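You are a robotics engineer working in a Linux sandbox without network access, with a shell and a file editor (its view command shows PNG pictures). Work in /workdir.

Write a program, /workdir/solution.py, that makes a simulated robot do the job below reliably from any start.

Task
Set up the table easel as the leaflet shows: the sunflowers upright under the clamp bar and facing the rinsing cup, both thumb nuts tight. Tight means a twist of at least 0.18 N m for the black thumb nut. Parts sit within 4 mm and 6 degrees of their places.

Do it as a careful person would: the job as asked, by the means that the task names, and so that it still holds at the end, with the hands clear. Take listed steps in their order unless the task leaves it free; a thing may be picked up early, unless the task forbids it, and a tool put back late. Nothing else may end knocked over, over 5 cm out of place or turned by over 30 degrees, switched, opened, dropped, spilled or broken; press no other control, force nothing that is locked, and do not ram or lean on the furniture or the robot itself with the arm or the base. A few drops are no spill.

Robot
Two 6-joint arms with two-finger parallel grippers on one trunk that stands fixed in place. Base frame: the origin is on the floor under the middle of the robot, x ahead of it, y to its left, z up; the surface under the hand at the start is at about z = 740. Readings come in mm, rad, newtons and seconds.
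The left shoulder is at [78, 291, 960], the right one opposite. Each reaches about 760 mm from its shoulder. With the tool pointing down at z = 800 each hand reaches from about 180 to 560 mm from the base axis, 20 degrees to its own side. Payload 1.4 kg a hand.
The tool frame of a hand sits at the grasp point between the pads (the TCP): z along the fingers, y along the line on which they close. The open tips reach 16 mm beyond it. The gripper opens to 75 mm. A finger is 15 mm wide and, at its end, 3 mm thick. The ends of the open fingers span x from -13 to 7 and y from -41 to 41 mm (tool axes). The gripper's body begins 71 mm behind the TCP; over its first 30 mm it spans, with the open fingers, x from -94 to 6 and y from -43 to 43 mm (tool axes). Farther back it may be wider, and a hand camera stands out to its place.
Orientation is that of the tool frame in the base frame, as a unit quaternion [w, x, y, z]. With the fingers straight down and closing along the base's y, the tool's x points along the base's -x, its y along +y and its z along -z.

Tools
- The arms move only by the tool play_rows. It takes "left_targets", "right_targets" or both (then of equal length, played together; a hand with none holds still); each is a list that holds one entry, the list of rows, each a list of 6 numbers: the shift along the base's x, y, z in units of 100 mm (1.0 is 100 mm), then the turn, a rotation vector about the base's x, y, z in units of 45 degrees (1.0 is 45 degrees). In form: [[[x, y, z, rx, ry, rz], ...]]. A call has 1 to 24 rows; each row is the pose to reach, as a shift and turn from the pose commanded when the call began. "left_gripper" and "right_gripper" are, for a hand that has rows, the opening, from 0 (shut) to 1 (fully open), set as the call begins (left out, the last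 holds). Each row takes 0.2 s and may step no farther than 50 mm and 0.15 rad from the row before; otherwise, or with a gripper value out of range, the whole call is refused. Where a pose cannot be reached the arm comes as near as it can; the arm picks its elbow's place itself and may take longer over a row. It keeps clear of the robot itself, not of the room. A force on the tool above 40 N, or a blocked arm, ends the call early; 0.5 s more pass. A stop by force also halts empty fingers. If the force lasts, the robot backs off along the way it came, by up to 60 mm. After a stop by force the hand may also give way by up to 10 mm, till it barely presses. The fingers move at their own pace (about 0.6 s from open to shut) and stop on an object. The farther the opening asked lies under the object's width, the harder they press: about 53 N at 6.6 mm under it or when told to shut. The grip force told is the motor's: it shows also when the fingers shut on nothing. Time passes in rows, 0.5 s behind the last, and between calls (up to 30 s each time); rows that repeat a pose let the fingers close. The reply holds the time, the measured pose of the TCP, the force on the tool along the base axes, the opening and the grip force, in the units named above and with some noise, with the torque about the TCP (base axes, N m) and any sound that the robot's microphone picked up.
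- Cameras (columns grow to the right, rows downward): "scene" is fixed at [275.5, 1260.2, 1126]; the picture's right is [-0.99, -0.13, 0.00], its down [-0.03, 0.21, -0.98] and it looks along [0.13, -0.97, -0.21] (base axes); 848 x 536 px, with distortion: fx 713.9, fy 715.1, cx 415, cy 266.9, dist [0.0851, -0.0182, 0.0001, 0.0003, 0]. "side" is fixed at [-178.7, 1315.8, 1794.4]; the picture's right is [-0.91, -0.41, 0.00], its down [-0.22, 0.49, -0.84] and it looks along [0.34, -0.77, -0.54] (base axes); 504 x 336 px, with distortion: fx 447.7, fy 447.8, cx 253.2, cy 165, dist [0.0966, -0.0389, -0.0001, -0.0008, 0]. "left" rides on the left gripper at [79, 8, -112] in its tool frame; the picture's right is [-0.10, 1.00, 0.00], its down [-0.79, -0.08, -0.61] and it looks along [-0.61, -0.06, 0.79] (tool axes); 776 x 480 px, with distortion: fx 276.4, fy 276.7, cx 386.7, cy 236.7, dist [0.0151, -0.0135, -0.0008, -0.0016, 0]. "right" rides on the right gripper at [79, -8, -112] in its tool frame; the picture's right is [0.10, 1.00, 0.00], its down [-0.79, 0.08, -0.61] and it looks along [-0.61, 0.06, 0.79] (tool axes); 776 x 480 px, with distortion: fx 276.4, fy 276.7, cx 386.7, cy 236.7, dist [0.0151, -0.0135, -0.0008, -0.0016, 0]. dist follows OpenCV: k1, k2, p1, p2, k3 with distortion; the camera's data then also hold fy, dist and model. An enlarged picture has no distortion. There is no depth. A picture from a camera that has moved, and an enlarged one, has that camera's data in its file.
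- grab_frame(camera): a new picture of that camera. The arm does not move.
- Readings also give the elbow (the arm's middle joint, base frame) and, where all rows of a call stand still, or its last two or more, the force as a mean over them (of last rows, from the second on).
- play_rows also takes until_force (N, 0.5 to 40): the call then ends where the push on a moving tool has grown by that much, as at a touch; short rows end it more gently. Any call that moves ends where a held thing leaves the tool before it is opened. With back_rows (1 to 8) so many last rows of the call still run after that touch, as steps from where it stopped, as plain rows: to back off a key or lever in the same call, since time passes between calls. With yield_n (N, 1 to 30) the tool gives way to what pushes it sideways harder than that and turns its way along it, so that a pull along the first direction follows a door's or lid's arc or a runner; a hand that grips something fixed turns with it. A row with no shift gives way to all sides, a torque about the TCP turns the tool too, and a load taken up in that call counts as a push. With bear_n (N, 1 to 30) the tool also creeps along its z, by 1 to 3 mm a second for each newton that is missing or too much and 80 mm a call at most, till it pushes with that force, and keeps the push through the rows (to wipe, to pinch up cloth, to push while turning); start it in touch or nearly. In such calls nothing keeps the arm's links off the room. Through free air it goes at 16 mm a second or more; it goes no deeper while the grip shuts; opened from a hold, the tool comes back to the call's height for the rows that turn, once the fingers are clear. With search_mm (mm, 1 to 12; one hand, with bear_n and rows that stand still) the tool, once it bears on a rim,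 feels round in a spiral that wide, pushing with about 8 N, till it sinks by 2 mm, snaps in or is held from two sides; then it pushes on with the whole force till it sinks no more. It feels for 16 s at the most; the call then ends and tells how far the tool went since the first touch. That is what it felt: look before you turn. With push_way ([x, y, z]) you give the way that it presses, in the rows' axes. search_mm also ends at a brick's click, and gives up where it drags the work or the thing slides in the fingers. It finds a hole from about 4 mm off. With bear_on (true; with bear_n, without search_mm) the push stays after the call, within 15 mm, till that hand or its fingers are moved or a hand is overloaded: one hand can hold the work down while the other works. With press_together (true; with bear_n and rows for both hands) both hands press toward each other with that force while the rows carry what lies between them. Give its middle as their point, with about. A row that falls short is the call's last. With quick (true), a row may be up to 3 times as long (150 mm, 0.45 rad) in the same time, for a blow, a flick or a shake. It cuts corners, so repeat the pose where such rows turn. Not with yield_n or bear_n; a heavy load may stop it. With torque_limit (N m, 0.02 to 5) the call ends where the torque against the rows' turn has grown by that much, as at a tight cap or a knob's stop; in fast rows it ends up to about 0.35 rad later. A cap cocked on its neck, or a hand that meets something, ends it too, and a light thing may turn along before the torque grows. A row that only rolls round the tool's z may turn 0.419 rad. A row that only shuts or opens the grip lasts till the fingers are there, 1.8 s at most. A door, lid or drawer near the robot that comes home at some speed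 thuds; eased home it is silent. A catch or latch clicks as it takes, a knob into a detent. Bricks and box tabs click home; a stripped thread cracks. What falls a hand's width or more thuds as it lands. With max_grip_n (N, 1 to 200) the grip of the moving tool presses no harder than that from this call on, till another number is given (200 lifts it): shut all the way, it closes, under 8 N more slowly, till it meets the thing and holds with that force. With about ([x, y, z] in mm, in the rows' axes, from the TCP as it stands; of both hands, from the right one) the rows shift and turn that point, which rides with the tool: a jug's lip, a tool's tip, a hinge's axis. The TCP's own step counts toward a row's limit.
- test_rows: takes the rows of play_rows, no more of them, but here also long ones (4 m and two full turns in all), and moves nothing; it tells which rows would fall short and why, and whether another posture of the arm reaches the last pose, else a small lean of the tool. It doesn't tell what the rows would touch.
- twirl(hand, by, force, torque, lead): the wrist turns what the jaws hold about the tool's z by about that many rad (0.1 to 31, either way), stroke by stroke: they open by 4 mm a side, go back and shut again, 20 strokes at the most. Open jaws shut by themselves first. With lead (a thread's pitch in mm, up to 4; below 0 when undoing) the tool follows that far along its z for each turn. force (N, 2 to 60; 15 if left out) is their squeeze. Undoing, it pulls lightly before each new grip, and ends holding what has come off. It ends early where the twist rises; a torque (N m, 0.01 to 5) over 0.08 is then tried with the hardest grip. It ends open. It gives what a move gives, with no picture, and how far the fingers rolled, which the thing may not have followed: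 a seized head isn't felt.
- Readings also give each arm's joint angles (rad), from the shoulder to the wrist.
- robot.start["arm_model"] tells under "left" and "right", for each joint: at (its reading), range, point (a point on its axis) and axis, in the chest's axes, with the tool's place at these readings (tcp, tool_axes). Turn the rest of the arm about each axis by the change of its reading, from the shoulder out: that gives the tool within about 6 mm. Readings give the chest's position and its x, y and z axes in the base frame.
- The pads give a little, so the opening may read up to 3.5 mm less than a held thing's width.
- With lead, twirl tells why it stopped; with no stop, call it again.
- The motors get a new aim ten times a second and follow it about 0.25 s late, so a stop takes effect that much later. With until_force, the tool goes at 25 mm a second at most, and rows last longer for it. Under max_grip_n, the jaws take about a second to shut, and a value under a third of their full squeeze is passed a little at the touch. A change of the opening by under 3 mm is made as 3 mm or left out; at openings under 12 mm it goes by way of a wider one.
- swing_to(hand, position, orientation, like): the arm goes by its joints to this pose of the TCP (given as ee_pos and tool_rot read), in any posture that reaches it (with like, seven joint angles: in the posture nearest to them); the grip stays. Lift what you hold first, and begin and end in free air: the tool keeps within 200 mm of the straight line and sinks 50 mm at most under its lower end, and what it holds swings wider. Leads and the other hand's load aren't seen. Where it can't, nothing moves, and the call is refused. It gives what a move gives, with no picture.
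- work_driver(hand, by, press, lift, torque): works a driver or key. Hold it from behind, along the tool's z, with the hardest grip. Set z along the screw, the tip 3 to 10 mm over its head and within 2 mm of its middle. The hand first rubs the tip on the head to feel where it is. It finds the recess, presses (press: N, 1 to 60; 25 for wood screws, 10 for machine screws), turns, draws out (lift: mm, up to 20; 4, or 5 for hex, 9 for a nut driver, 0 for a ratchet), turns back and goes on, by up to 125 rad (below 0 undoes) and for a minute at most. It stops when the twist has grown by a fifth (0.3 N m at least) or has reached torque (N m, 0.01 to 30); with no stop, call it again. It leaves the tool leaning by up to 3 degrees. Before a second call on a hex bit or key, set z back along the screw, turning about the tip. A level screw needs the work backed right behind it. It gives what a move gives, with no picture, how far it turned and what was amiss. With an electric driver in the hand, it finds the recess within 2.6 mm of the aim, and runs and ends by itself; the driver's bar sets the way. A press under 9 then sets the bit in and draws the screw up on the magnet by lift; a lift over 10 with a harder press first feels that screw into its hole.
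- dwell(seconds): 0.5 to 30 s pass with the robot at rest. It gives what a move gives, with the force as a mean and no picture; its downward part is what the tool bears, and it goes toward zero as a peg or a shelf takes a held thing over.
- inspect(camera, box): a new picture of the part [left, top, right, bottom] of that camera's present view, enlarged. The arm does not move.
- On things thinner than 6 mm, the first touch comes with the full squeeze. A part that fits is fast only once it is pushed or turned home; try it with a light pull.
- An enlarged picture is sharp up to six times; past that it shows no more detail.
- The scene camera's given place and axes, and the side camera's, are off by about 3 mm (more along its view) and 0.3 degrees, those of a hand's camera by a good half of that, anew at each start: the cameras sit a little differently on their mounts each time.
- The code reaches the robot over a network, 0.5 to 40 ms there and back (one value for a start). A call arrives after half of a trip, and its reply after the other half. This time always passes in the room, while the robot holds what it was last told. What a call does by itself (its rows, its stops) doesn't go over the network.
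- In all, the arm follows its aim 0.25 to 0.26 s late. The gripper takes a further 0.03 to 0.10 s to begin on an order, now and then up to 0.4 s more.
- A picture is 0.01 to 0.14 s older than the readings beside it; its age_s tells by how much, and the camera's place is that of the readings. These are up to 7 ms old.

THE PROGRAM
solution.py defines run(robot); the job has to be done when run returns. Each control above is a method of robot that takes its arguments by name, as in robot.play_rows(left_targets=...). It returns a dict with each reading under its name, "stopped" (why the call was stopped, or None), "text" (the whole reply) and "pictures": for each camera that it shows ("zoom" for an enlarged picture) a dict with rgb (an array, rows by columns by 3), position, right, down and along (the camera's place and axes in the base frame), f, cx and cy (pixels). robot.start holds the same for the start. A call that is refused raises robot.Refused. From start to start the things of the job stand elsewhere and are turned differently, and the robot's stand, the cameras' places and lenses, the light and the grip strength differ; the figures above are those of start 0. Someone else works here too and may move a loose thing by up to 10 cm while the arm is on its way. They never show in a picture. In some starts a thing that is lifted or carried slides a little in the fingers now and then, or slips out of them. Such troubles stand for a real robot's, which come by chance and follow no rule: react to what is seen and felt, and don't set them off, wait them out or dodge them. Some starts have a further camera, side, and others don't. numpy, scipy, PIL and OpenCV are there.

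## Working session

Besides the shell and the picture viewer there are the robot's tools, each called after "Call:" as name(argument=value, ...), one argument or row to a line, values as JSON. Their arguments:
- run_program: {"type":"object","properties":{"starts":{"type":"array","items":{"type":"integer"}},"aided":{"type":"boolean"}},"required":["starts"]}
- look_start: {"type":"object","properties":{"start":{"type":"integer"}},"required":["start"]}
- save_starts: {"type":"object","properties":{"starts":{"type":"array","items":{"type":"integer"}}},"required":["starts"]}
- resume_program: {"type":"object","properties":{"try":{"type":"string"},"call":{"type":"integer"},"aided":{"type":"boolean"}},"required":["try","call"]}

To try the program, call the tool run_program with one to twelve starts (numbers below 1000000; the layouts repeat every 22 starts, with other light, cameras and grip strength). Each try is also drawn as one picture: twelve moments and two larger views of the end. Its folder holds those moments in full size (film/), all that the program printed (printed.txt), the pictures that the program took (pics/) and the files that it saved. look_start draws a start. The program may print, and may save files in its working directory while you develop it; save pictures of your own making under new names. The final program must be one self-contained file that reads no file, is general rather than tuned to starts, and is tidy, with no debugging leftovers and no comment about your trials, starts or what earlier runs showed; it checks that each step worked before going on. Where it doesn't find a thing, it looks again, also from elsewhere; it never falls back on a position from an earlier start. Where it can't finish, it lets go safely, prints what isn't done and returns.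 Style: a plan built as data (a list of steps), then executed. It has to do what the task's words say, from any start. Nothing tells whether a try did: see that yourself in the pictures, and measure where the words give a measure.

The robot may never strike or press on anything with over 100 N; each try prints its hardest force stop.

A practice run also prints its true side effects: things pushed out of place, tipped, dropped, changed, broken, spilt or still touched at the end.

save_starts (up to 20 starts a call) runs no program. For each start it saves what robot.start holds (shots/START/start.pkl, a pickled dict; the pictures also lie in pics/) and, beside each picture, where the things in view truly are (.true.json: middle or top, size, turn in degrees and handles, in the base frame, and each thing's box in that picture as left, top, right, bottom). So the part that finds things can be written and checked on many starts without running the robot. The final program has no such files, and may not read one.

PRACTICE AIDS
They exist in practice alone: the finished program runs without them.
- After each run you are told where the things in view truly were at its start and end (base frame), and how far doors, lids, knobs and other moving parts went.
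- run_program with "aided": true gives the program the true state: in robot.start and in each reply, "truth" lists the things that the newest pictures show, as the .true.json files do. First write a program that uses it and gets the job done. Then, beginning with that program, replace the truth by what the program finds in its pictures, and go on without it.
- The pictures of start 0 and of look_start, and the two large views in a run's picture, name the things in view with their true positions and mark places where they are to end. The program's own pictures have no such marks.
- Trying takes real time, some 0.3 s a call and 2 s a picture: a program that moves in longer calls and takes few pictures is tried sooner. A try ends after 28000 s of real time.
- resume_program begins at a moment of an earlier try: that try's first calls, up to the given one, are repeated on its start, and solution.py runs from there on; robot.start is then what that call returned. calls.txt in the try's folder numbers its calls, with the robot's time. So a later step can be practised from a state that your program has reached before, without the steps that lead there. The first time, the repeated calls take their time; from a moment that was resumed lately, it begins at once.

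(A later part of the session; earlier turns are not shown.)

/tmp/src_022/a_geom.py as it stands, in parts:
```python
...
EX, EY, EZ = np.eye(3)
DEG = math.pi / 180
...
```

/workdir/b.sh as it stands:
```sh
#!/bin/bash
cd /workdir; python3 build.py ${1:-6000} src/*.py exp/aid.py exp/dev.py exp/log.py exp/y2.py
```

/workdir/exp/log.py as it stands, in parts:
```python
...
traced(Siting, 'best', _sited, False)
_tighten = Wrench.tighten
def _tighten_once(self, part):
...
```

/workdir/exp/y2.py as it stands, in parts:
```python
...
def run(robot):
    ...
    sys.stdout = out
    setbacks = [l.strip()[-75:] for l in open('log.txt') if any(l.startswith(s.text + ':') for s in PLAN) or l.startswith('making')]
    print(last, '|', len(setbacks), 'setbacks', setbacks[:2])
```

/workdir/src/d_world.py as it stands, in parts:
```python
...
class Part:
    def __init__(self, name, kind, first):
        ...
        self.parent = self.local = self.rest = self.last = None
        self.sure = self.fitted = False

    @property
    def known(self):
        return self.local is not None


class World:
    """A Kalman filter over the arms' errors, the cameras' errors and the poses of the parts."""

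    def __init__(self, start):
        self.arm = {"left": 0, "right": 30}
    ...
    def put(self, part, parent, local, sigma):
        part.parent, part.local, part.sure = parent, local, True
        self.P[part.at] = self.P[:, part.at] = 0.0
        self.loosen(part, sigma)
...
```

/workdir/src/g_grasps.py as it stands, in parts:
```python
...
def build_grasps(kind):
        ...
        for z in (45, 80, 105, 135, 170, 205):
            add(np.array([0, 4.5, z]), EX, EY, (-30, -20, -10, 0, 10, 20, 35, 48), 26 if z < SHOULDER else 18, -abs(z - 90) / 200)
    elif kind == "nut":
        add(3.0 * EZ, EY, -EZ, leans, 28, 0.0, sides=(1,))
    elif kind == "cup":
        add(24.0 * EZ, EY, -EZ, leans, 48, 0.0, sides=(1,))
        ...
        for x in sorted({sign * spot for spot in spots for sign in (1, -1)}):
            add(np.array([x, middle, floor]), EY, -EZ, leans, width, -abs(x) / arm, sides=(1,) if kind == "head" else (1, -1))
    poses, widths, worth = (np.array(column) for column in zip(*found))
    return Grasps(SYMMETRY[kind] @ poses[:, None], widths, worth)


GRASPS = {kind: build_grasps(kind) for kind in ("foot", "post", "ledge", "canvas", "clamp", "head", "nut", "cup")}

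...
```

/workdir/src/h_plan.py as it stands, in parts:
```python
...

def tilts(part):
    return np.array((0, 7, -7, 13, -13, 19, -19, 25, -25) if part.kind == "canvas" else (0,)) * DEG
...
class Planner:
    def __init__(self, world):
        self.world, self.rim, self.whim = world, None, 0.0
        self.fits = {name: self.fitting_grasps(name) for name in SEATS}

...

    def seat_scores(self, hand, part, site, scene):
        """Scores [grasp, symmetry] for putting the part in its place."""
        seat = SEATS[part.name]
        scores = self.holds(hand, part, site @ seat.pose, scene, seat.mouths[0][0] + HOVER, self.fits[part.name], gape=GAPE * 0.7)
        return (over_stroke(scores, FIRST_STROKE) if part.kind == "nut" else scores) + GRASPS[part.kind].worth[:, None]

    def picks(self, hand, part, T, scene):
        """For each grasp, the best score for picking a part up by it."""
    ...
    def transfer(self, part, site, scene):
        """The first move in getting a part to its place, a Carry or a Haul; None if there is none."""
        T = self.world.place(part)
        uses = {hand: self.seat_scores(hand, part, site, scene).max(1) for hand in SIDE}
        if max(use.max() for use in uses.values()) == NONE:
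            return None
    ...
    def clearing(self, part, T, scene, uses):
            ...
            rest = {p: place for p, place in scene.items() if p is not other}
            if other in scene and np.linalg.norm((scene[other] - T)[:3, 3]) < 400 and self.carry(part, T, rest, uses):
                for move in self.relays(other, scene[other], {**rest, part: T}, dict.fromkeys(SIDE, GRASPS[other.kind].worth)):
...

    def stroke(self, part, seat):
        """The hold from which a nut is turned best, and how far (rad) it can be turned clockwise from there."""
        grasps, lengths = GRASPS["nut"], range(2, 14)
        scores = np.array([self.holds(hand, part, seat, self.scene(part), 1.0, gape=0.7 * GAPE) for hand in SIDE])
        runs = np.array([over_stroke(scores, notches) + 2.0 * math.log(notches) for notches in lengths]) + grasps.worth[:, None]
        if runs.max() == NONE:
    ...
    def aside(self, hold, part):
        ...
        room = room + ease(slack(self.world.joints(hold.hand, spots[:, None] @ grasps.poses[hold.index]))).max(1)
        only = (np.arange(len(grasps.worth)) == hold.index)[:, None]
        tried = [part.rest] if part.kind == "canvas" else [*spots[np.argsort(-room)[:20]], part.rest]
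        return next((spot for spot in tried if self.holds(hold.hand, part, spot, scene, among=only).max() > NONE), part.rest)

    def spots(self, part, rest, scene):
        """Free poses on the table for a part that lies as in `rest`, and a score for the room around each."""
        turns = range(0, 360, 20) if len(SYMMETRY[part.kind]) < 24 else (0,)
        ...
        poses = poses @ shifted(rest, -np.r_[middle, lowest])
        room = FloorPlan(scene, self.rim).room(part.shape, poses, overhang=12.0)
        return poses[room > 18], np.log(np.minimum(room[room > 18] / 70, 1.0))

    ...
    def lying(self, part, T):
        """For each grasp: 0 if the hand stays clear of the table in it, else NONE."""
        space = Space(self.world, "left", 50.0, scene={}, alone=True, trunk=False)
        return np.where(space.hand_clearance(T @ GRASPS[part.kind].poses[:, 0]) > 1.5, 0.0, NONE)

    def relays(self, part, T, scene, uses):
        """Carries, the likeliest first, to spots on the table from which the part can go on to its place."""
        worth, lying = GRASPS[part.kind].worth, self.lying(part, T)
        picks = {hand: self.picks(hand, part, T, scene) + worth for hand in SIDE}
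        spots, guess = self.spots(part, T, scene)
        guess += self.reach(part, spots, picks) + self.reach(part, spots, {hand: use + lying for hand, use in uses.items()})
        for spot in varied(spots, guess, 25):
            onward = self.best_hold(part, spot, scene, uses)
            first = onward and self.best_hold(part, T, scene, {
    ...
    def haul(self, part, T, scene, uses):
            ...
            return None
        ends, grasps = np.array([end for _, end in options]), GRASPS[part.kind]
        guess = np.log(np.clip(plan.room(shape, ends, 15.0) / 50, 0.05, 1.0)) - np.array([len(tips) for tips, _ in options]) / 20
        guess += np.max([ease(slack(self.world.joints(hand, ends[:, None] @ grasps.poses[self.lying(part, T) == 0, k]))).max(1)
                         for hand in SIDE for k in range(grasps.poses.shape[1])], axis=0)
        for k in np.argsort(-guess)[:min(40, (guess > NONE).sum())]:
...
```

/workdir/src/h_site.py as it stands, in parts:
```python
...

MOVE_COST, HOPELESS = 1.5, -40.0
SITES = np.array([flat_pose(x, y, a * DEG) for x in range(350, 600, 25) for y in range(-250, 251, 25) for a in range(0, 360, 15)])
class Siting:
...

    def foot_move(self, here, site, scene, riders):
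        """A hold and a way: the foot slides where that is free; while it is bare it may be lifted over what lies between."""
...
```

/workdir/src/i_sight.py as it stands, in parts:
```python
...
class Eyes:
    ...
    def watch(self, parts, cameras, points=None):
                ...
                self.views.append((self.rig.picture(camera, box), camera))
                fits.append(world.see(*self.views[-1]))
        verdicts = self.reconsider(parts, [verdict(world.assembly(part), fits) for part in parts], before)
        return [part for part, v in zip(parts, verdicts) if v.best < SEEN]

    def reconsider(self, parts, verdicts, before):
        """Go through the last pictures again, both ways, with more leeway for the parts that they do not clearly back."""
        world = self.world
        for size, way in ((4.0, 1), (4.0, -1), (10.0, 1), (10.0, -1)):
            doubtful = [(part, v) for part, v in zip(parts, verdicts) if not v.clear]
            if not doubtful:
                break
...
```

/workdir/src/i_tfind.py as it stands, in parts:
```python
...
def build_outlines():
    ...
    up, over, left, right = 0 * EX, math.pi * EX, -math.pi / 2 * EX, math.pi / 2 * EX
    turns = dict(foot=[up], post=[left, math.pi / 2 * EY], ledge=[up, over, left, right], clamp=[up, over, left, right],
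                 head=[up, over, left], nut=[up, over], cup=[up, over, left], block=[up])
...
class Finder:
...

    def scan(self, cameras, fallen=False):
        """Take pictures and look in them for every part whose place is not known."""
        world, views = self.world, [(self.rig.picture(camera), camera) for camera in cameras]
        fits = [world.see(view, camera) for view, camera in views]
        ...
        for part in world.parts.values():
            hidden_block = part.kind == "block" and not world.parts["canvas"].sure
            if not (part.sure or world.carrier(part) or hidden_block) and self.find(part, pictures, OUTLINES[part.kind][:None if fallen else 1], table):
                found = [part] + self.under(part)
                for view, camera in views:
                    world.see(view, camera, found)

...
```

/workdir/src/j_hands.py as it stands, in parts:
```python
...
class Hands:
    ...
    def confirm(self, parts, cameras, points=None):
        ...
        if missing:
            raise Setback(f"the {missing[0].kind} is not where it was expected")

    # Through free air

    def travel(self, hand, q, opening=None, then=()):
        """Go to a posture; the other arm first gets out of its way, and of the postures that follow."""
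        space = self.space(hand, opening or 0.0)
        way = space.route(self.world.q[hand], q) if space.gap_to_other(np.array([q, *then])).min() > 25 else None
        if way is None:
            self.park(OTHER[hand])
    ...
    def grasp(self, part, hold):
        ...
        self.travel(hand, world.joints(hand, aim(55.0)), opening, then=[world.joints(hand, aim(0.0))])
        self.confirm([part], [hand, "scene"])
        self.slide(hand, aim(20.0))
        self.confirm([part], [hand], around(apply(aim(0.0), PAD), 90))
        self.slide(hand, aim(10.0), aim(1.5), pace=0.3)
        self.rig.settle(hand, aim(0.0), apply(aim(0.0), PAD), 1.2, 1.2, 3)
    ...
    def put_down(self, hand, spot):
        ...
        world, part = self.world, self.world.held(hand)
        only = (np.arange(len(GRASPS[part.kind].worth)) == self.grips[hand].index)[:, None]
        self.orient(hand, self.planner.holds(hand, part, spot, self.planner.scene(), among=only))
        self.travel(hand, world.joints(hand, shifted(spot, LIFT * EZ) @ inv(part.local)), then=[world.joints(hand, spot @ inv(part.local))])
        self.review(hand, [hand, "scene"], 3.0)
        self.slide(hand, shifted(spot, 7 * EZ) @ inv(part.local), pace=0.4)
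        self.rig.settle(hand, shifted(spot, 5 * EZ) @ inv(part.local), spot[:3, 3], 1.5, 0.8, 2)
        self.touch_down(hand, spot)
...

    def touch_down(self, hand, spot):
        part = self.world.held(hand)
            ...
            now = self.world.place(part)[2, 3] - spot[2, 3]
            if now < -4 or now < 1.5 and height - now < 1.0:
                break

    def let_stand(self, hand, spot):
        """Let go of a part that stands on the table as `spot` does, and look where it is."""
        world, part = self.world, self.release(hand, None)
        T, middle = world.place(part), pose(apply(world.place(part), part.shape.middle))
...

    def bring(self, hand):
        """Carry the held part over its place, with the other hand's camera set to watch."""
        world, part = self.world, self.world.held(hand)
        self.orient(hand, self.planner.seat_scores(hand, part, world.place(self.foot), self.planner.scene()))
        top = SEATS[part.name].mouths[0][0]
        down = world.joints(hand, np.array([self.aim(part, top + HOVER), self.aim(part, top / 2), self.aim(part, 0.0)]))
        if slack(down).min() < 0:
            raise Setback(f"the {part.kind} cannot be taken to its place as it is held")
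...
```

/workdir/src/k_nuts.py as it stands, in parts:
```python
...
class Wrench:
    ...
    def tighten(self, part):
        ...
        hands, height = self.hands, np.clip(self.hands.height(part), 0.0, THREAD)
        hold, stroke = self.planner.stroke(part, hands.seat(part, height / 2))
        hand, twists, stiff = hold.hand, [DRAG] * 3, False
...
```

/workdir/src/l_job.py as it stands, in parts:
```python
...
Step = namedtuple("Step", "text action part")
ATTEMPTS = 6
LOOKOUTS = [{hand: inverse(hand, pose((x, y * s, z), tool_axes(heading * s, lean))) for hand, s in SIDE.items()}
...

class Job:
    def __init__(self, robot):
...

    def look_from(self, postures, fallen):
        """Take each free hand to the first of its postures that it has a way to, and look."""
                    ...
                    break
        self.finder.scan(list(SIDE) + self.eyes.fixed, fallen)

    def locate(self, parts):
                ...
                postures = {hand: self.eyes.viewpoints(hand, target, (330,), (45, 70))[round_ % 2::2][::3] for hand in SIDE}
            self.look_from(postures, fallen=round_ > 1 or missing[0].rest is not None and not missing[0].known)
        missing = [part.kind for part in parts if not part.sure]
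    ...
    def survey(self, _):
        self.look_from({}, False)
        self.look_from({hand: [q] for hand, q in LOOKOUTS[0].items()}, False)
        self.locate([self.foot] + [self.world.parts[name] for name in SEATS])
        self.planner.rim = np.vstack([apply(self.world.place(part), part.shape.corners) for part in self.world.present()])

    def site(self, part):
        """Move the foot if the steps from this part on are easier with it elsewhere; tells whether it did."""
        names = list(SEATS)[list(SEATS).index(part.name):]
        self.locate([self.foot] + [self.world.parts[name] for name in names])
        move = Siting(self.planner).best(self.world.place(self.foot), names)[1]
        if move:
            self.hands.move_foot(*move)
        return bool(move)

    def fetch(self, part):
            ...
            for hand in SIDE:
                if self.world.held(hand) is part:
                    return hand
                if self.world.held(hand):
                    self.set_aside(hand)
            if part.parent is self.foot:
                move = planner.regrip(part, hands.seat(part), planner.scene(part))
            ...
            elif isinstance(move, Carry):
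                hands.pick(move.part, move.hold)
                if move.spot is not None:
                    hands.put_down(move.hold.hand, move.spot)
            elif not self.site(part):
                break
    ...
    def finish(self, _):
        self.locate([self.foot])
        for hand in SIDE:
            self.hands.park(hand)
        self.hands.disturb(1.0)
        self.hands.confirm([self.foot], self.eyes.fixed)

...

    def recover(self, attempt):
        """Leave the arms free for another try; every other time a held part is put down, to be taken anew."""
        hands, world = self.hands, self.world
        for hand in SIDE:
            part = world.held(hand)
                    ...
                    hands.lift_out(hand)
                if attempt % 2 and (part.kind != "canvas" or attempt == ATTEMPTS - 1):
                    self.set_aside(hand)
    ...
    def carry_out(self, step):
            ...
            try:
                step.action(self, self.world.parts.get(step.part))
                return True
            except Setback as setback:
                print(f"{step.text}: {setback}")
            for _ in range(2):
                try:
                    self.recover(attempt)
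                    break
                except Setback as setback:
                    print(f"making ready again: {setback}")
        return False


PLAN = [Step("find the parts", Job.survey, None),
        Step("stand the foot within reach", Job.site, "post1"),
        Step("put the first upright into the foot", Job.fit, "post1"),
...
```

```bash
cd /workdir && cp -r src /tmp/src_023 && cat > /tmp/e1.py <<'EOF'
from ed import sub
# strays
sub('d_world', "        self.sure = self.fitted = False\n", "        self.sure = self.fitted = False\n        self.misses = 0\n")
sub('d_world', "        part.parent, part.local, part.sure = parent, local, True\n", "        part.parent, part.local, part.sure, part.misses = parent, local, True, 0\n")
sub('i_sight', """                fits.append(world.see(*self.views[-1]))
        verdicts = self.reconsider(parts, [verdict(world.assembly(part), fits) for part in parts], before)
        return [part for part, v in zip(parts, verdicts) if v.best < SEEN]
""", """                fits.append(world.see(*self.views[-1]))
                for name, fit in fits[-1].items():
                    part = world.parts[name]
                    part.misses = part.misses + 1 if fit.found < 0.3 and part not in parts else 0
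        verdicts = self.reconsider(parts, [verdict(world.assembly(part), fits) for part in parts], before)
        return [part for part, v in zip(parts, verdicts) if v.best < SEEN or not part.sure]
""")
sub('j_hands', """            raise Setback(f"the {missing[0].kind} is not where it was expected")
""", """            raise Setback(f"the {missing[0].kind} is not where it was expected")

    def heed(self):
        \"\"\"Raise if one of the other loose parts has not shown in its place in the last pictures.\"\"\"
        for part in self.world.present():
            if part.sure and part.misses > 1 and part.parent is None and part.kind in GRASPS:
                self.lose(part)
                raise Setback(f"the {part.kind} has been moved")
""")
sub('j_hands', """        self.confirm([part], [hand, "scene"])
        self.slide(hand, aim(20.0))
""", """        self.confirm([part], [hand, "scene"])
        self.heed()
        self.slide(hand, aim(20.0))
""")
sub('j_hands', """        self.review(hand, [hand, "scene"], 3.0)
        self.slide(hand, shifted(spot, 7 * EZ)""", """        self.review(hand, [hand, "scene"], 3.0)
        self.heed()
        self.slide(hand, shifted(spot, 7 * EZ)""")
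# touch down
sub('j_hands', """            if now < -4 or now < 1.5 and height - now < 1.0:
                break
""", """            if now < -4 or now < 1.5 and height - now < 1.0:
                break
        if now > 5:
            self.slide(hand, shifted(self.world.tool(hand), LIFT / 2 * EZ), pace=0.3)
            raise Setback(f"something lies under the {part.kind}")
""")
# scanning
sub('i_tfind', """    def scan(self, cameras, fallen=False):
        \"\"\"Take pictures and look in them for every part whose place is not known.\"\"\"
""", """    def scan(self, cameras, thorough=False):
        \"\"\"Take pictures and look in them for every part whose place is not known; if thorough, also for fallen ones.\"\"\"
""")
sub('i_tfind', """            hidden_block = part.kind == "block" and not world.parts["canvas"].sure
            if not (part.sure or world.carrier(part) or hidden_block) and self.find(part, pictures, OUTLINES[part.kind][:None if fallen else 1], table):
                found""", """            hidden_block = part.kind == "block" and not world.parts["canvas"].sure
            if part.sure or world.carrier(part) or hidden_block or part.parent and not thorough:
                continue
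            if self.find(part, pictures, OUTLINES[part.kind][:None if thorough or part.dropped else 1], table):
                found""")
sub('d_world', """        return self.local is not None

""", """        return self.local is not None

    @property
    def dropped(self):
        return self.rest is not None and not self.known

""")
sub('i_tfind', """        world = self.world
        world.put(part, None, T, doubt((0.02, 0.02, 0.3), (2.0, 0.1, 0.02)) if part.kind == "canvas" else doubt(0.05, 0.02))
        world.loosen(part, doubt((25, 25, 0), (0, 0, 6)), pose(apply(T, part.shape.middle)))
""", """        world, askew = self.world, 2.5 * part.dropped
        world.put(part, None, T, doubt((0.02, 0.02, 0.3), (2.0, 0.1, 0.02)) if part.kind == "canvas" else doubt(0.05, 0.02))
        world.loosen(part, doubt((25, 25, askew), (askew, askew, 6)), pose(apply(T, part.shape.middle)))
""")
sub('i_tfind', "post=[left, math.pi / 2 * EY], ledge", "post=[left, edge], ledge")
sub('i_tfind', """    turns = dict(foot=[up]""", """    edge = (math.pi / 2 + math.atan(4 / (POST_TOP - SHOULDER))) * EY
    turns = dict(foot=[up]""")
EOF
python3 /tmp/e1.py && sed -n 1,205p src/b_shapes.py | grep -n -i -E "post|ledge|clamp|head|^[A-Z_, ]+ =" | head -50; grep -n "def levelled" -A10 src/a_geom.py
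```

```text
3:OUTER, RIM = 0, 1
4:BEVEL = 0.15
12:        planes = ConvexHull(self.corners).equations
13:        _, first = np.unique(np.round(planes, 4) + 0.0, axis=0, return_index=True)
23:        points = [self.corners]
25:            n = int(2 * max(np.linalg.norm(b - a), np.linalg.norm(c - a), np.linalg.norm(c - b)) / spacing) + 1
26:            u, v = np.divmod(np.arange((n + 1) ** 2), n + 1)
28:        points = np.vstack(points)
29:        first = np.unique(np.round(points / spacing), axis=0, return_index=True)[1]
34:        start = self.normals @ eye + self.offsets - grow
35:        slope = (P - eye) @ self.normals.T
37:        t = -start / slope
38:        enter = np.where(slope < 0, t, 0.0).max(1)
39:        leave = np.where(slope > 0, t, 1.0).min(1)
48:    a = np.arange(12) * math.pi / 6
59:        inward = BEVEL * (n1 + n2) if kind == OUTER else 0.0
60:        a, b = np.array(a, float) - inward, np.array(b, float) - inward
61:        length = np.linalg.norm(b - a)
62:        count = int(np.clip(length / 2.0, 5, 40))
73:        ends, axes = np.array([lo, hi], float), np.eye(3)
75:            i, j = (k + 1) % 3, (k + 2) % 3
80:                    a = ends[u, i] * axes[i] + ends[v, j] * axes[j]
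86:        c = [np.array([x + i * wide / 2, y + j * deep / 2, z]) for i, j in ((-1, -1), (1, -1), (1, 1), (-1, 1))]
92:        count = 4 * int(np.clip(radius, 4, 12))
94:            a = 2 * math.pi * (k + 0.5) / count
95:            out = np.array([math.cos(a), math.sin(a), 0.0])
97:                                   out if kind == OUTER else -out, kind, self.edge_count()])
110:        corners = np.vstack([s.corners for s in self.solids])
119:        rows, number = [self.rows], self.rows[-1, -1]
120:        reach, toward = math.hypot(eye[0], eye[1]), math.atan2(eye[1], eye[0])
123:                a = toward + sign * math.acos(radius / reach)
124:                out, number = np.array([math.cos(a), math.sin(a), 0.0]), number + 1
125:                front = np.array([math.cos(toward), math.sin(toward), 0.0])
128:        rows = np.vstack(rows)
129:        sight = unit(eye - rows[:, :3])
131:        facing = np.where(rows[:, 12] == OUTER, np.maximum(f1, f2), f1)
132:        keep = facing > 0.08
136:# The frames of the foot and the bars sit midway between the two posts, with the easel's front toward -y.
137:POST_X, BEAM_TOP, PLATE_TOP, RECESS_Y = 60.0, 40.0, 18.0, -75.0
138:SHOULDER, POST_TOP, STUD_TOP = 62.0, 236.0, 258.6
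139:GROOVE_Y = -21.0
140:MORTISE, LEDGE_GROOVE, CLAMP_GROOVE, RECESS = 36.0, 14.8, 7.0, 12.0
144:    foot = Shape(np.inf).box((-110, -22, 0), (110, 22, BEAM_TOP)).ring(0, RECESS_Y, PLATE_TOP, 25.0)
146:    post = Shape(POST_TOP + 0.1).box((-13, -7, 0), (13, 7, SHOULDER), (2, 1)).box((-9, -7, SHOULDER), (9, 7, POST_TOP), (2, 0))
147:    post.round(2.7, POST_TOP, STUD_TOP).ring(0, 0, STUD_TOP, 2.5, 1, OUTER)
148:    ledge = Shape(np.inf).box((-108, -36, 0), (108, 14, 26)).slot(0, GROOVE_Y, 26, 184.2, 16.6)
149:    clamp = Shape(np.inf).box((-82, -38, 0), (82, 14, 18))
150:    head = Shape(np.inf).box((-85, -12, 0), (85, 12, 14))
152:        foot.slot(s * POST_X, 0, BEAM_TOP, 26.8, 14.6)
153:        ledge.slot(s * POST_X, 0, 26, 19.1, 14.8).slot(s * POST_X, 0, 0, 19.1, 14.8, -1)
68:def levelled(T):
69-    """A pose with its most upright axis set exactly upright."""
70-    axis = T[:3, np.abs(T[2, :3]).argmax()]
71-    return turned(T, np.cross(axis * np.sign(axis[2]), EZ), T[:3, 3])
72-
73-
74-def yaw_of(T):
75-    return math.atan2(T[1, 0], T[0, 0])
76-
77-
78-def gap(A, B):
```

```bash
cd /workdir && cat > /tmp/e2.py <<'EOF'
from ed import sub
sub('g_grasps', """26 if z < SHOULDER else 18, -abs(z - 90) / 200)
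""", """26 if z < SHOULDER else 18, -abs(z - 90) / 200)
        for z in (80, 105, 135, 170):
            add(np.array([5.5, 0, z]), -EY, EX, (-30, -15, 0, 15, 30, 45), 14, -1.0 - abs(z - 90) / 200)
""")
sub('g_grasps', """sides=(1,) if kind == "head" else (1, -1))
""", """sides=(1,) if kind == "head" else (1, -1))
        for x in (-30, 0, 30) if kind != "foot" else ():
            for s in (1,) if kind == "head" else (1, -1):
                height = SHAPES[kind].hi[2]
                add(np.array([x, middle - s * (width / 2 - 19), height / 2]), EZ, s * EY, (-35, 0, 35), height, -1.0 - abs(x) / arm)
""")
sub('h_plan', '''    def seat_scores(self, hand, part, site, scene):
        """Scores [grasp, symmetry] for putting the part in its place."""
        seat = SEATS[part.name]
        scores = self.holds(hand, part, site @ seat.pose, scene, seat.mouths[0][0] + HOVER, self.fits[part.name], gape=GAPE * 0.7)
''', '''    def seat_scores(self, hand, part, site, scene, among):
        """Scores [grasp, symmetry] for putting the part in its place."""
        seat, scene = SEATS[part.name], {**scene, **self.assembled(site, part.name)}
        scores = self.holds(hand, part, site @ seat.pose, scene, seat.mouths[0][0] + HOVER, self.fits[part.name] & among, gape=GAPE * 0.7)
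''')
sub('h_plan', '''    def picks(self, hand, part, T, scene):''', '''    def uses(self, part, site, scene):
        """For each hand: what each grasp that the part offers, as it lies, is good for at its place."""
        offered = self.lying(part, self.world.place(part))[:, None] == 0
        return {hand: self.seat_scores(hand, part, site, scene, offered).max(1) for hand in SIDE}

    def picks(self, hand, part, T, scene):''')
sub('h_plan', '''        T = self.world.place(part)
        uses = {hand: self.seat_scores(hand, part, site, scene).max(1) for hand in SIDE}
''', '''        T, uses = self.world.place(part), self.uses(part, site, scene)
''')
sub('h_plan', "            if other in scene and np", "            if other.sure and other in scene and np")
sub('h_plan', '''    def stroke(self, part, seat):
        """The hold from which a nut is turned best, and how far (rad) it can be turned clockwise from there."""
        grasps, lengths = GRASPS["nut"], range(2, 14)
        scores = np.array([self.holds(hand, part, seat, self.scene(part), 1.0, gape=0.7 * GAPE) for hand in SIDE])
''', '''    def stroke(self, part, height):
        """The hold from which a nut is turned best, and how far (rad) it can be turned clockwise from there."""
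        grasps, lengths, site = GRASPS["nut"], range(2, 14), self.world.place(self.world.parts["foot"])
        seat, scene = site @ shifted(SEATS[part.name].pose, height * EZ), {**self.scene(part), **self.assembled(site, part.name)}
        scores = np.array([self.holds(hand, part, seat, scene, 1.0, gape=0.7 * GAPE) for hand in SIDE])
''')
sub('k_nuts', "self.planner.stroke(part, hands.seat(part, height / 2))", "self.planner.stroke(part, height / 2)")
sub('h_plan', '''        only = (np.arange(len(grasps.worth)) == hold.index)[:, None]
        tried''', '''        tried''')
sub('h_plan', "scene, among=only).max() > NONE), part.rest)", "scene, among=only(part, hold)).max() > NONE), part.rest)")
sub('h_plan', '''def tilts(part):''', '''def only(part, hold):
    return (np.arange(len(GRASPS[part.kind].worth)) == hold.index)[:, None]


def tilts(part):''')
sub('h_plan', '''        space = Space(self.world, "left", 50.0, scene={}, alone=True, trunk=False)
        return np.where(space.hand_clearance(T @ GRASPS[part.kind].poses[:, 0]) > 1.5, 0.0, NONE)
''', '''        space, tools = Space(self.world, "left", 50.0, scene={}, alone=True, trunk=False), T @ GRASPS[part.kind].poses[:, :2]
        return np.where(space.hand_clearance(tools.reshape(-1, 4, 4)).reshape(len(tools), -1).max(1) > 1.5, 0.0, NONE)
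''')
sub('h_plan', '''    def relays(self, part, T, scene, uses):
        """Carries, the likeliest first, to spots on the table from which the part can go on to its place."""
''', '''    def relays(self, part, T, scene, uses, later=None):
        """Carries, the likeliest first, to spots on the table from which the part can go on to its place, now or in a later scene."""
''')
sub('h_plan', '''        spots, guess = self.spots(part, T, scene)
        guess +=''', '''        spots, guess = self.spots(part, T, scene, later or scene)
        guess +=''')
sub('h_plan', "onward = self.best_hold(part, spot, scene, uses)", "onward = self.best_hold(part, spot, later or scene, uses)")
sub('h_plan', '''    def spots(self, part, rest, scene):
        """Free poses on the table for''', '''    def spots(self, part, rest, *scenes):
        """Free poses on the table for''')
sub('h_plan', "        room = FloorPlan(scene, self.rim).room(part.shape, poses, overhang=12.0)\n", "        room = np.min([FloorPlan(scene, self.rim).room(part.shape, poses, overhang=12.0) for scene in scenes], axis=0)\n")
sub('h_plan', "self.spots(part, T, scene, later or scene)", "self.spots(part, T, scene, *[later] if later else [])")
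sub('h_plan', '''        ends, grasps = np.array([end for _, end in options]), GRASPS[part.kind]
''', '''        ends, tools = np.array([end for _, end in options]), GRASPS[part.kind].poses[self.lying(part, T) == 0]
''')
sub('h_plan', '''ends[:, None] @ grasps.poses[self.lying(part, T) == 0, k]))).max(1)
                         for hand in SIDE for k in range(grasps.poses.shape[1])], axis=0)''', '''ends[:, None] @ tools[:, k]))).max(1)
                         for hand in SIDE for k in range(tools.shape[1])], axis=0)''')

sub('j_hands', '''        only = (np.arange(len(GRASPS[part.kind].worth)) == self.grips[hand].index)[:, None]
        self.orient(hand, self.planner.holds(hand, part, spot, self.planner.scene(), among=only))
''', '''        self.orient(hand, self.planner.holds(hand, part, spot, self.planner.scene(), among=only(part, self.grips[hand])))
''')
sub('j_hands', '''    def bring(self, hand):
        """Carry the held part over its place, with the other hand's camera set to watch."""
        world, part = self.world, self.world.held(hand)
        self.orient(hand, self.planner.seat_scores(hand, part, world.place(self.foot), self.planner.scene()))
        top = SEATS[part.name].mouths[0][0]
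        down = world.joints(hand, np.array([self.aim(part, top + HOVER), self.aim(part, top / 2), self.aim(part, 0.0)]))
''', '''    def prospects(self, hand):
        """Scores [grasp, symmetry] for taking the held part to its place as it is held."""
        part = self.world.held(hand)
        return self.planner.seat_scores(hand, part, self.world.place(self.foot), self.planner.scene(), only(part, self.grips[hand]))

    def bring(self, hand):
        """Carry the held part over its place, with the other hand's camera set to watch."""
        world, part = self.world, self.world.held(hand)
        self.orient(hand, self.prospects(hand))
        top, turns = SEATS[part.name].mouths[0][0], (0.0, 0.5, 1.0) if part.kind == "nut" else (0.0,)
        down = world.joints(hand, np.array([self.aim(part, top + HOVER), self.aim(part, top / 2)]
                                           + [self.aim(part, 0.0, yaw=-turn * FIRST_STROKE * NOTCH) for turn in turns]))
''')

sub('h_site', "MOVE_COST, HOPELESS = 1.5, -40.0", "MOVE_COST, AWKWARD, HOPELESS = 1.5, -5.5, -40.0")
sub('h_site', '''    def foot_move(self''', '''    def early_relay(self, site, name):
        """A Carry that takes a part now to where it is at hand later, if the easel at this site would make it awkward to get."""
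        planner, part = self.planner, self.world.parts[name]
        if part.kind == "canvas" or self.rating(site, name) > AWKWARD:
            return None
        easel = planner.assembled(site, name)
        later = {**planner.scene(part, *easel), **easel}
        move = next(planner.relays(part, self.world.place(part), planner.scene(part), planner.uses(part, site, later), later), None)
        return move if move and move.score > self.rating(site, name) + 0.5 else None

    def foot_move(self''')

sub('l_job', "ATTEMPTS = 6", "ATTEMPTS = 8")
sub('l_job', "    def look_from(self, postures, fallen):", "    def look_from(self, postures, thorough=False):")
sub('l_job', "self.finder.scan(list(SIDE) + self.eyes.fixed, fallen)", "self.finder.scan(list(SIDE) + self.eyes.fixed, thorough)")
sub('l_job', "self.look_from(postures, fallen=round_ > 1 or missing[0].rest is not None and not missing[0].known)", "self.look_from(postures, thorough=round_ > 1)")
sub('l_job', '''        self.look_from({}, False)
        self.look_from({hand: [q] for hand, q in LOOKOUTS[0].items()}, False)
''', '''        self.look_from({})
        self.look_from({hand: [q] for hand, q in LOOKOUTS[0].items()})
''')
sub('l_job', '''        names = list(SEATS)[list(SEATS).index(part.name):]
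        self.locate([self.foot] + [self.world.parts[name] for name in names])
        move = Siting(self.planner).best(self.world.place(self.foot), names)[1]
        if move:
            self.hands.move_foot(*move)
        return bool(move)
''', '''        move = Siting(self.planner).best(self.world.place(self.foot), self.take_stock(part))[1]
        if move:
            self.hands.move_foot(*move)
        return bool(move)
'''.replace("        move = Siting(self.planner).best(self.world.place(self.foot), self.take_stock(part))[1]", "        names = self.take_stock(part)\n        move = Siting(self.planner).best(self.world.place(self.foot), names)[1]"))
sub('l_job', '''    def site(self, part):''', '''    def take_stock(self, part):
        """Free the hands and make sure of the foot and of the parts from this one on; returns their names."""
        names = list(SEATS)[list(SEATS).index(part.name):]
        self.empty_hands()
        self.locate([self.foot] + [self.world.parts[name] for name in names])
        return names

    def gather(self, part):
        """While the foot is still bare, bring nearer those parts from this one on that the easel will get in the way of."""
        names, siting, here = self.take_stock(part), Siting(self.planner), self.world.place(self.foot)
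        move = siting.best(here, names)[1]
        for name in names:
            relay = siting.early_relay(move[1][-1] if move else here, name)
            if relay:
                self.hands.convey(relay)

    def site(self, part):''')
sub('l_job', "        names, siting, here = self.take_stock(part), Siting(self.planner), self.world.place(self.foot)\n", "        names = self.take_stock(part)\n        siting, here = Siting(self.planner), self.world.place(self.foot)\n")
sub('l_job', '''                if self.world.held(hand) is part:
                    return hand
                if self.world.held(hand):
                    self.set_aside(hand)
''', '''                if self.world.held(hand) is part and (hands.engaged(part) or hands.prospects(hand).max() > NONE):
                    return hand
            self.empty_hands()
''')
sub('l_job', '''                hands.pick(move.part, move.hold)
                if move.spot is not None:
                    hands.put_down(move.hold.hand, move.spot)
''', '''                hands.convey(move)
''')
sub('j_hands', '''    def touch_down(self''', '''    def convey(self, move):
        self.pick(move.part, move.hold)
        if move.spot is not None:
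            self.put_down(move.hold.hand, move.spot)

    def touch_down(self''')
sub('l_job', '''        self.locate([self.foot])
        for hand in SIDE:
            self.hands.park(hand)
        self.hands.disturb(1.0)
''', '''        self.locate([self.foot])
        self.stand_back()
        self.hands.disturb(1.0)
''')
sub('l_job', '''    def recover(self, attempt):
        """Leave the arms free for another try; every other time a held part is put down, to be taken anew."""
        hands, world = self.hands, self.world
''', '''    def empty_hands(self):
        for hand in SIDE:
            if self.world.held(hand):
                self.set_aside(hand)

    def stand_back(self):
        self.empty_hands()
        for hand in SIDE:
            self.hands.park(hand)

    def recover(self, attempt):
        """Look round and leave the arms free for another try; every other time a held part is put down, to be taken anew."""
        hands, world = self.hands, self.world
        self.look_from({})
''')
sub('l_job', '''                if attempt % 2 and (part.kind != "canvas" or attempt == ATTEMPTS - 1):''', '''                if attempt % 2 and part.kind != "canvas":''')
sub('l_job', '''            try:
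                step.action(self, self.world.parts.get(step.part))
                return True
            except Setback as setback:
                print(f"{step.text}: {setback}")
            for _ in range(2):
                try:
                    self.recover(attempt)
                    break
                except Setback as setback:
                    print(f"making ready again: {setback}")
        return False
''', '''            if succeeds(step.text, step.action, self, self.world.parts.get(step.part)):
                return True
            any(succeeds("make ready again", self.recover, attempt) for _ in range(2))
        any(succeeds("let go and stand back", self.stand_back) for _ in range(3))
        return False
''')
sub('l_job', '''class Job:''', '''def succeeds(text, action, *arguments):
    """Try something; whatever keeps it from working is reported, so that the arms can still be brought to safety."""
    try:
        action(*arguments)
        return True
    except Exception as trouble:
        print(f"{text}: {trouble}")
        return False


class Job:''')
sub('l_job', '''        Step("put the first upright''', '''        Step("lay the other parts within reach", Job.gather, "ledge"),
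        Step("put the first upright''')

# dev
s=open('exp/log.py').read()
s=s[:s.index('_tighten = Wrench.tighten')]
s+='''def succeeds(text, action, *arguments):
    try:
        action(*arguments); return True
    except Setback as trouble:
        print(f"{text}: {trouble}"); return False
    except Exception as trouble:
        traceback.print_exc(file=sys.stdout); print(f"make BUG {text}: {trouble!r}"); return False
def _played(s, r, hand, poses, *a, **k):
    if r: print('   STOPPED', r, '| aim', (inverse(hand, poses[-1]) / DEG).round(), 'is', (s.world.q[hand] / DEG).round(), 'raw', s.reply[hand + '_joint angles'], 'poses', len(poses), '|', s.reply.get('text', '')[:300].replace('\\n', ' '))
    if r and KEEP[0]: pickle.dump((hand, np.array(poses), {a: b for a, b in s.reply.items() if a != 'pictures'}), open(f'stop{s.robot.n:04d}.pkl', 'wb'))
traced(Rig, 'play', _played, False)
traced(Siting, 'early_relay', lambda s, r, site, name: r and print(f'   EARLY {name} rating {s.rating(site, name):.1f} -> {r.score:.1f}'), False)
'''
open('exp/log.py','w').write(s)
sub('exp/y2.py', "l.startswith('making')", "l.startswith(('make ', 'let go'))")
EOF
python3 /tmp/e2.py && cat exp/watchdog.py && ./b.sh 11000 && export OMP_NUM_THREADS=1 OPENBLAS_NUM_THREADS=1 && timeout 560 python3 mock.py 1 5 19 14 9; grep -h -E "EARLY|SITE|=====" /tmp/mk1/log.txt
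```

```text
import os as _os, signal as _signal, threading as _threading, faulthandler as _fh, sys as _sys
_run_inner = run
def run(robot):
    def _boom(*a):
        raise SystemExit('WATCHDOG')
    def _kill():
        print('WATCHDOG kill', flush=True); _fh.dump_traceback(file=_sys.__stderr__); _os._exit(3)
    try:
        _signal.signal(_signal.SIGALRM, _boom); _signal.alarm(LIMIT_S)
    except ValueError:
        pass
    _t = _threading.Timer(LIMIT_S + 20, _kill); _t.daemon = True; _t.start()
    try:
        _run_inner(robot)
    finally:
        _t.cancel()
        try: _signal.alarm(0)
        except ValueError: pass
done | 0 setbacks []
1 571 2923 178
done | 0 setbacks []
5 523 2600 71
done | 0 setbacks []
19 585 2940 75
done | 0 setbacks []
14 516 2617 78
done | 0 setbacks []
9 578 2999 82
===== [0 0s 2r] find the parts
===== [2 0s 2r] stand the foot within reach
[2 0s 60r] SITE ([ 448. -121.  740.] 176) -> ([450. -75. 740.] -90) score -25.4 evals 39 post1:-0.6 post2:-0.7 ledge:-14.9 canvas:-1.6 clamp:-0.7 head:-1.2 nut1:-0.9 nut2:-3.3 cup:-0.2
===== [14 0s 60r] lay the other parts within reach
[14 0s 103r] SITE ([450. -75. 740.] -90) -> ([450. -75. 740.] -90) score -22.6 evals 10 ledge:-14.9 canvas:-1.6 clamp:-0.7 head:-1.2 nut1:-0.9 nut2:-3.3 cup:-0.2
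===== [14 0s 103r] put the first upright into the foot
===== [37 0s 104r] put the second upright into the foot
===== [63 0s 106r] stand the easel within reach
[63 0s 148r] SITE ([450. -75. 740.] -90) -> ([450. -75. 740.] -90) score -22.7 evals 10 ledge:-14.9 canvas:-1.6 clamp:-0.7 head:-1.2 nut1:-0.9 nut2:-3.3 cup:-0.2
===== [63 0s 148r] slide the ledge down the uprights
===== [148 0s 162r] stand the canvas in the ledge
===== [168 0s 163r] slide the clamp bar onto the canvas
===== [199 0s 164r] put the head bar on the studs
===== [221 0s 165r] tighten the first thumb nut
===== [385 0s 168r] tighten the second thumb nut
===== [545 0s 172r] set the rinsing cup in its recess
===== [567 0s 175r] take the hands clear
```

```bash
cd /workdir && cat t21.py; grep -E "^\[|=====" /tmp/mk1/log.txt | sed -n 1,60p | cut -c1-200; grep -E "SITE|=====|setback|: " runs/023_start23/log.txt | grep -v -E "see |scanned" | cut -c1-220 | head -30
```

```text
from mk import *
import cv2
def draw(w,extra=(),title='',mark=None):
    s=0.55; im=np.full((int(800*s),int(1400*s),3),255,np.uint8)
    px=lambda P: np.column_stack([(700-P[:,1])*s,(900-P[:,0])*s]).astype(np.int32)
    for p,T in [(p,w.place(p)) for p in w.present()]+list(extra):
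        for so in p.shape.solids: cv2.polylines(im,[cv2.convexHull(px(apply(T,so.corners)))],True,(0,0,255) if p is mark else (0,0,0),1)
        cv2.putText(im,p.name,tuple(int(v) for v in px(apply(T,p.shape.middle)[None])[0]),0,0.35,(255,0,0),1)
    for h in SIDE: cv2.circle(im,tuple(int(v) for v in px(arm_base(h)[None]+(50,0,0))[0]),6,(0,150,0),-1)
    cv2.putText(im,title,(5,15),0,0.5,(0,0,0),1); return im
def diag(job,name):
    w=job.world; pl=job.planner; p=w.parts[name]; T=w.place(p); G=GRASPS[p.kind]; sc=pl.scene(p); out=f'{name} at {apply(T,p.shape.middle).round()} {yaw_of(T)/DEG:.0f} foot {w.place(job.foot)[:2,3].round()} {yaw_of(w.place(job.foot))/DEG:.0f}'
    for h in SIDE:
        s0=slack(w.joints(h,T@G.poses)); free=pl.holds(h,p,T,{}); full=pl.holds(h,p,T,sc); use=pl.seat_scores(h,p,w.place(job.foot),sc)
        out+=f'\n   {h}: reach {(s0>0.025).any(1).sum()} (best {s0.max():.2f}) alone {(free>NONE).any(1).sum()} in scene {(full>NONE).any(1).sum()} seat {(use>NONE).any(1).sum()}'
    print(out)
if __name__=='__main__':
    ims=[]
    for n,k,name in ((0,8,'nut1'),(1,4,'ledge'),(9,10,'cup'),(12,5,'canvas'),(15,4,'ledge'),(19,7,'head'),(20,4,'ledge')):
        job=job_at(n,k); print(n,end=' '); diag(job,name); ims.append(draw(job.world,title=str(n),mark=job.world.parts[name]))
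    ims.append(ims[0]*0+255); cv2.imwrite('/workdir/v.png',np.vstack([np.hstack(ims[k:k+2]) for k in range(0,8,2)]))
===== [0 0s 2r] find the parts
===== [2 0s 2r] stand the foot within reach
[2 0s 60r] SITE ([ 448. -121.  740.] 176) -> ([450. -75. 740.] -90) score -25.4 evals 39 post1:-0.6 post2:-0.7 ledge:-14.9 canvas:-1.6 clamp:-0.7 head:-1.2 nut1:-0.9 nut2:-3.3 cup:-0.2
[2 0s 60r] move_foot <right pad [ 0.  0. 29.] z [ 0.  0. -1.] tilt 0 s -0.7> arr(15, 4, 4)
[3 0s 60r] grasp foot <right pad [ 0.  0. 29.] z [ 0.  0. -1.] tilt 0 s -0.7>
[11 0s 60r] release right None
===== [14 0s 60r] lay the other parts within reach
[14 0s 103r] SITE ([450. -75. 740.] -90) -> ([450. -75. 740.] -90) score -22.6 evals 10 ledge:-14.9 canvas:-1.6 clamp:-0.7 head:-1.2 nut1:-0.9 nut2:-3.3 cup:-0.2
===== [14 0s 103r] put the first upright into the foot
[14 0s 103r] grasp post1 <left pad [ 0. -6. 80.] z [ 0.   0.9 -0.3] tilt 0 s -0.6>
[14 0s 103r] park right
[20 0s 103r] bring left
[23 0s 104r] station right post1 arr(3, 6)
[24 0s 104r] align left post1 36.00 0.50
[26 0s 104r] sink left post1 39.00 10.00
[26 0s 104r] sink left post1 31.00 2.50
[30 0s 104r] sink left post1 0 10.00
[34 0s 104r] release left foot
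===== [37 0s 104r] put the second upright into the foot
[37 0s 105r] grasp post2 <left pad [ 0. -6. 80.] z [ 0.   0.9 -0.3] tilt 0 s -0.7>
[45 0s 105r] bring left
[45 0s 105r] park right
[49 0s 106r] station right post2 arr(3, 6)
[50 0s 106r] align left post2 36.00 0.50
[52 0s 106r] sink left post2 39.00 10.00
[52 0s 106r] sink left post2 31.00 2.50
[56 0s 106r] sink left post2 0 10.00
[60 0s 106r] release left foot
===== [63 0s 106r] stand the easel within reach
[63 0s 148r] SITE ([450. -75. 740.] -90) -> ([450. -75. 740.] -90) score -22.7 evals 10 ledge:-14.9 canvas:-1.6 clamp:-0.7 head:-1.2 nut1:-0.9 nut2:-3.3 cup:-0.2
===== [63 0s 148r] slide the ledge down the uprights
[63 0s 154r] grasp canvas <right pad [  0.   0. 118.] z [-0.2  0.  -1. ] tilt 7 s -0.8>
[70 0s 154r] put_down right ([300.  60. 740.] -93)
[70 0s 154r] park left
[81 0s 156r] release right None
[84 0s 157r] grasp ledge <right pad [-96. -11.  15.] z [ 0.7  0.  -0.7] tilt 0 s -2.6>
[92 0s 158r] put_down right ([409. 302. 740.] 78)
[100 0s 158r] release right None
[103 0s 159r] grasp ledge <left pad [-96. -11.  15.] z [ 0.6  0.  -0.8] tilt 0 s -2.9>
[103 0s 159r] park right
[111 0s 160r] bring left
[113 0s 161r] station right ledge arr(3, 6)
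[115 0s 161r] align left ledge 196.60 2.50
[116 0s 161r] sink left ledge 199.60 10.00
[117 0s 161r] sink left ledge 191.60 2.50
[121 0s 161r] align left ledge 174.00 0.50
[123 0s 161r] sink left ledge 177.00 10.00
[123 0s 161r] sink left ledge 169.00 2.50
[127 0s 161r] sink left ledge 0 10.00
[145 0s 162r] release left foot
===== [148 0s 162r] stand the canvas in the ledge
[148 0s 162r] grasp canvas <right pad [-15.   0. 118.] z [-0.6  0.  -0.8] tilt 0 s -0.2>
[153 0s 162r] bring right
[153 0s 162r] park left
[156 0s 163r] station left canvas arr(3, 6)
[157 0s 163r] align right canvas 14.80 0.70
[159 0s 163r] sink right canvas 17.80 10.00
[159 0s 163r] sink right canvas 9.80 2.50
[163 0s 163r] sink right canvas 0 10.00
[165 0s 163r] release right foot
===== [0 0s 2r] find the parts
===== [21 16s 97r] stand the foot within reach
[21 16s 154r] SITE ([ 452. -124.  740.] 177) -> ([ 452. -124.  740.] 177) score -14.8 evals 55 post1:-0.8 post2:-0.6 ledge:-8.7 canvas:-0.8 clamp:-0.4 head:-1.5 nut1:-0.9 nut2:-0.9 cup:-0.1
===== [21 16s 154r] put the first upright into the foot
===== [65 74s 310r] put the second upright into the foot
===== [111 118s 437r] stand the easel within reach
[111 118s 446r] SITE ([ 451. -120.  740.] 177) -> ([ 451. -120.  740.] 177) score -84.9 evals 7 ledge:-40.0 canvas:-0.8 clamp:-0.4 head:-1.6 nut1:-0.9 nut2:-0.9 cup:-0.1
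===== [111 118s 446r] slide the ledge down the uprights
[111 118s 454r] SITE ([ 451. -120.  740.] 177) -> ([ 451. -120.  740.] 177) score -84.9 evals 7 ledge:-40.0 canvas:-0.8 clamp:-0.4 head:-1.6 nut1:-0.9 nut2:-0.9 cup:-0.1
slide the ledge down the uprights: found no way to take the ledge to its place
[111 118s 462r] SITE ([ 451. -120.  740.] 177) -> ([ 451. -120.  740.] 177) score -84.9 evals 7 ledge:-40.0 canvas:-0.8 clamp:-0.4 head:-1.6 nut1:-0.9 nut2:-0.9 cup:-0.1
slide the ledge down the uprights: found no way to take the ledge to its place
[111 118s 470r] SITE ([ 451. -120.  740.] 177) -> ([ 451. -120.  740.] 177) score -89.5 evals 7 ledge:-40.0 canvas:-1.6 clamp:-1.1 head:-2.3 nut1:-1.8 nut2:-2.1 cup:-0.7
slide the ledge down the uprights: found no way to take the ledge to its place
[111 118s 479r] SITE ([ 451. -120.  740.] 177) -> ([ 451. -120.  740.] 177) score -92.2 evals 7 ledge:-40.0 canvas:-1.9 clamp:-0.8 head:-2.9 nut1:-2.8 nut2:-3.1 cup:-0.6
slide the ledge down the uprights: found no way to take the ledge to its place
[111 118s 487r] SITE ([ 451. -120.  740.] 177) -> ([ 451. -120.  740.] 177) score -93.8 evals 7 ledge:-40.0 canvas:-2.4 clamp:-1.3 head:-2.4 nut1:-3.3 nut2:-2.8 cup:-1.6
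slide the ledge down the uprights: found no way to take the ledge to its place
[111 118s 497r] SITE ([ 451. -120.  740.] 177) -> ([ 451. -120.  740.] 177) score -99.8 evals 7 ledge:-40.0 canvas:-1.9 clamp:-1.6 head:-4.4 nut1:-4.3 nut2:-4.7 cup:-2.9
slide the ledge down the uprights: found no way to take the ledge to its place
```

```bash
cd /workdir && sed -i 's/use=pl.seat_scores(h,p,w.place(job.foot),sc)/use=pl.seat_scores(h,p,w.place(job.foot),sc,True)/' t21.py && cat > t31.py <<'EOF'
from t21 import *
ims=[]
for job in (job_at(1,0), job_at(23,0,'/workdir/runs/023_start%d')):
    w=job.world; pl=job.planner; diag(job,'ledge'); ims.append(draw(w,mark=w.parts['ledge']))
    p=w.parts['ledge']; T=w.place(p)
    for h in SIDE:
        pk=pl.picks(h,p,T,pl.scene(p)); 
        for g in np.argsort(-pk)[:4]:
            if pk[g]>NONE: print(h,pk[g].round(1),apply(GRASPS['ledge'].poses[g,0],PAD).round(),GRASPS['ledge'].poses[g,0][:3,2].round(1))
cv2.imwrite('/workdir/v.png',np.vstack(ims))
EOF
timeout 500 python3 t31.py
```

```text
Traceback (most recent call last):
  File "/workdir/t31.py", line 3, in <module>
    for job in (job_at(1,0), job_at(23,0,'/workdir/runs/023_start%d')):
                             ~~~~~~^^^^^^^^^^^^^^^^^^^^^^^^^^^^^^^^^^
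  File "/workdir/mk.py", line 5, in job_at
    m=Mock(n); job,_=S.restore(m, (d%n)+f'/step{k:02d}.pkl'); S.RIG[0],S.HANDS[0],S.JOB[0]=job.rig,job.hands,job
  File "/workdir/mock.py", line 30, in __init__
    s.start=pickle.load(open(f'/workdir/shots/{n}/start.pkl','rb'))
                        ~~~~^^^^^^^^^^^^^^^^^^^^^^^^^^^^^^^^^^^^^^
FileNotFoundError: [Errno 2] No such file or directory: '/workdir/shots/23/start.pkl'
```

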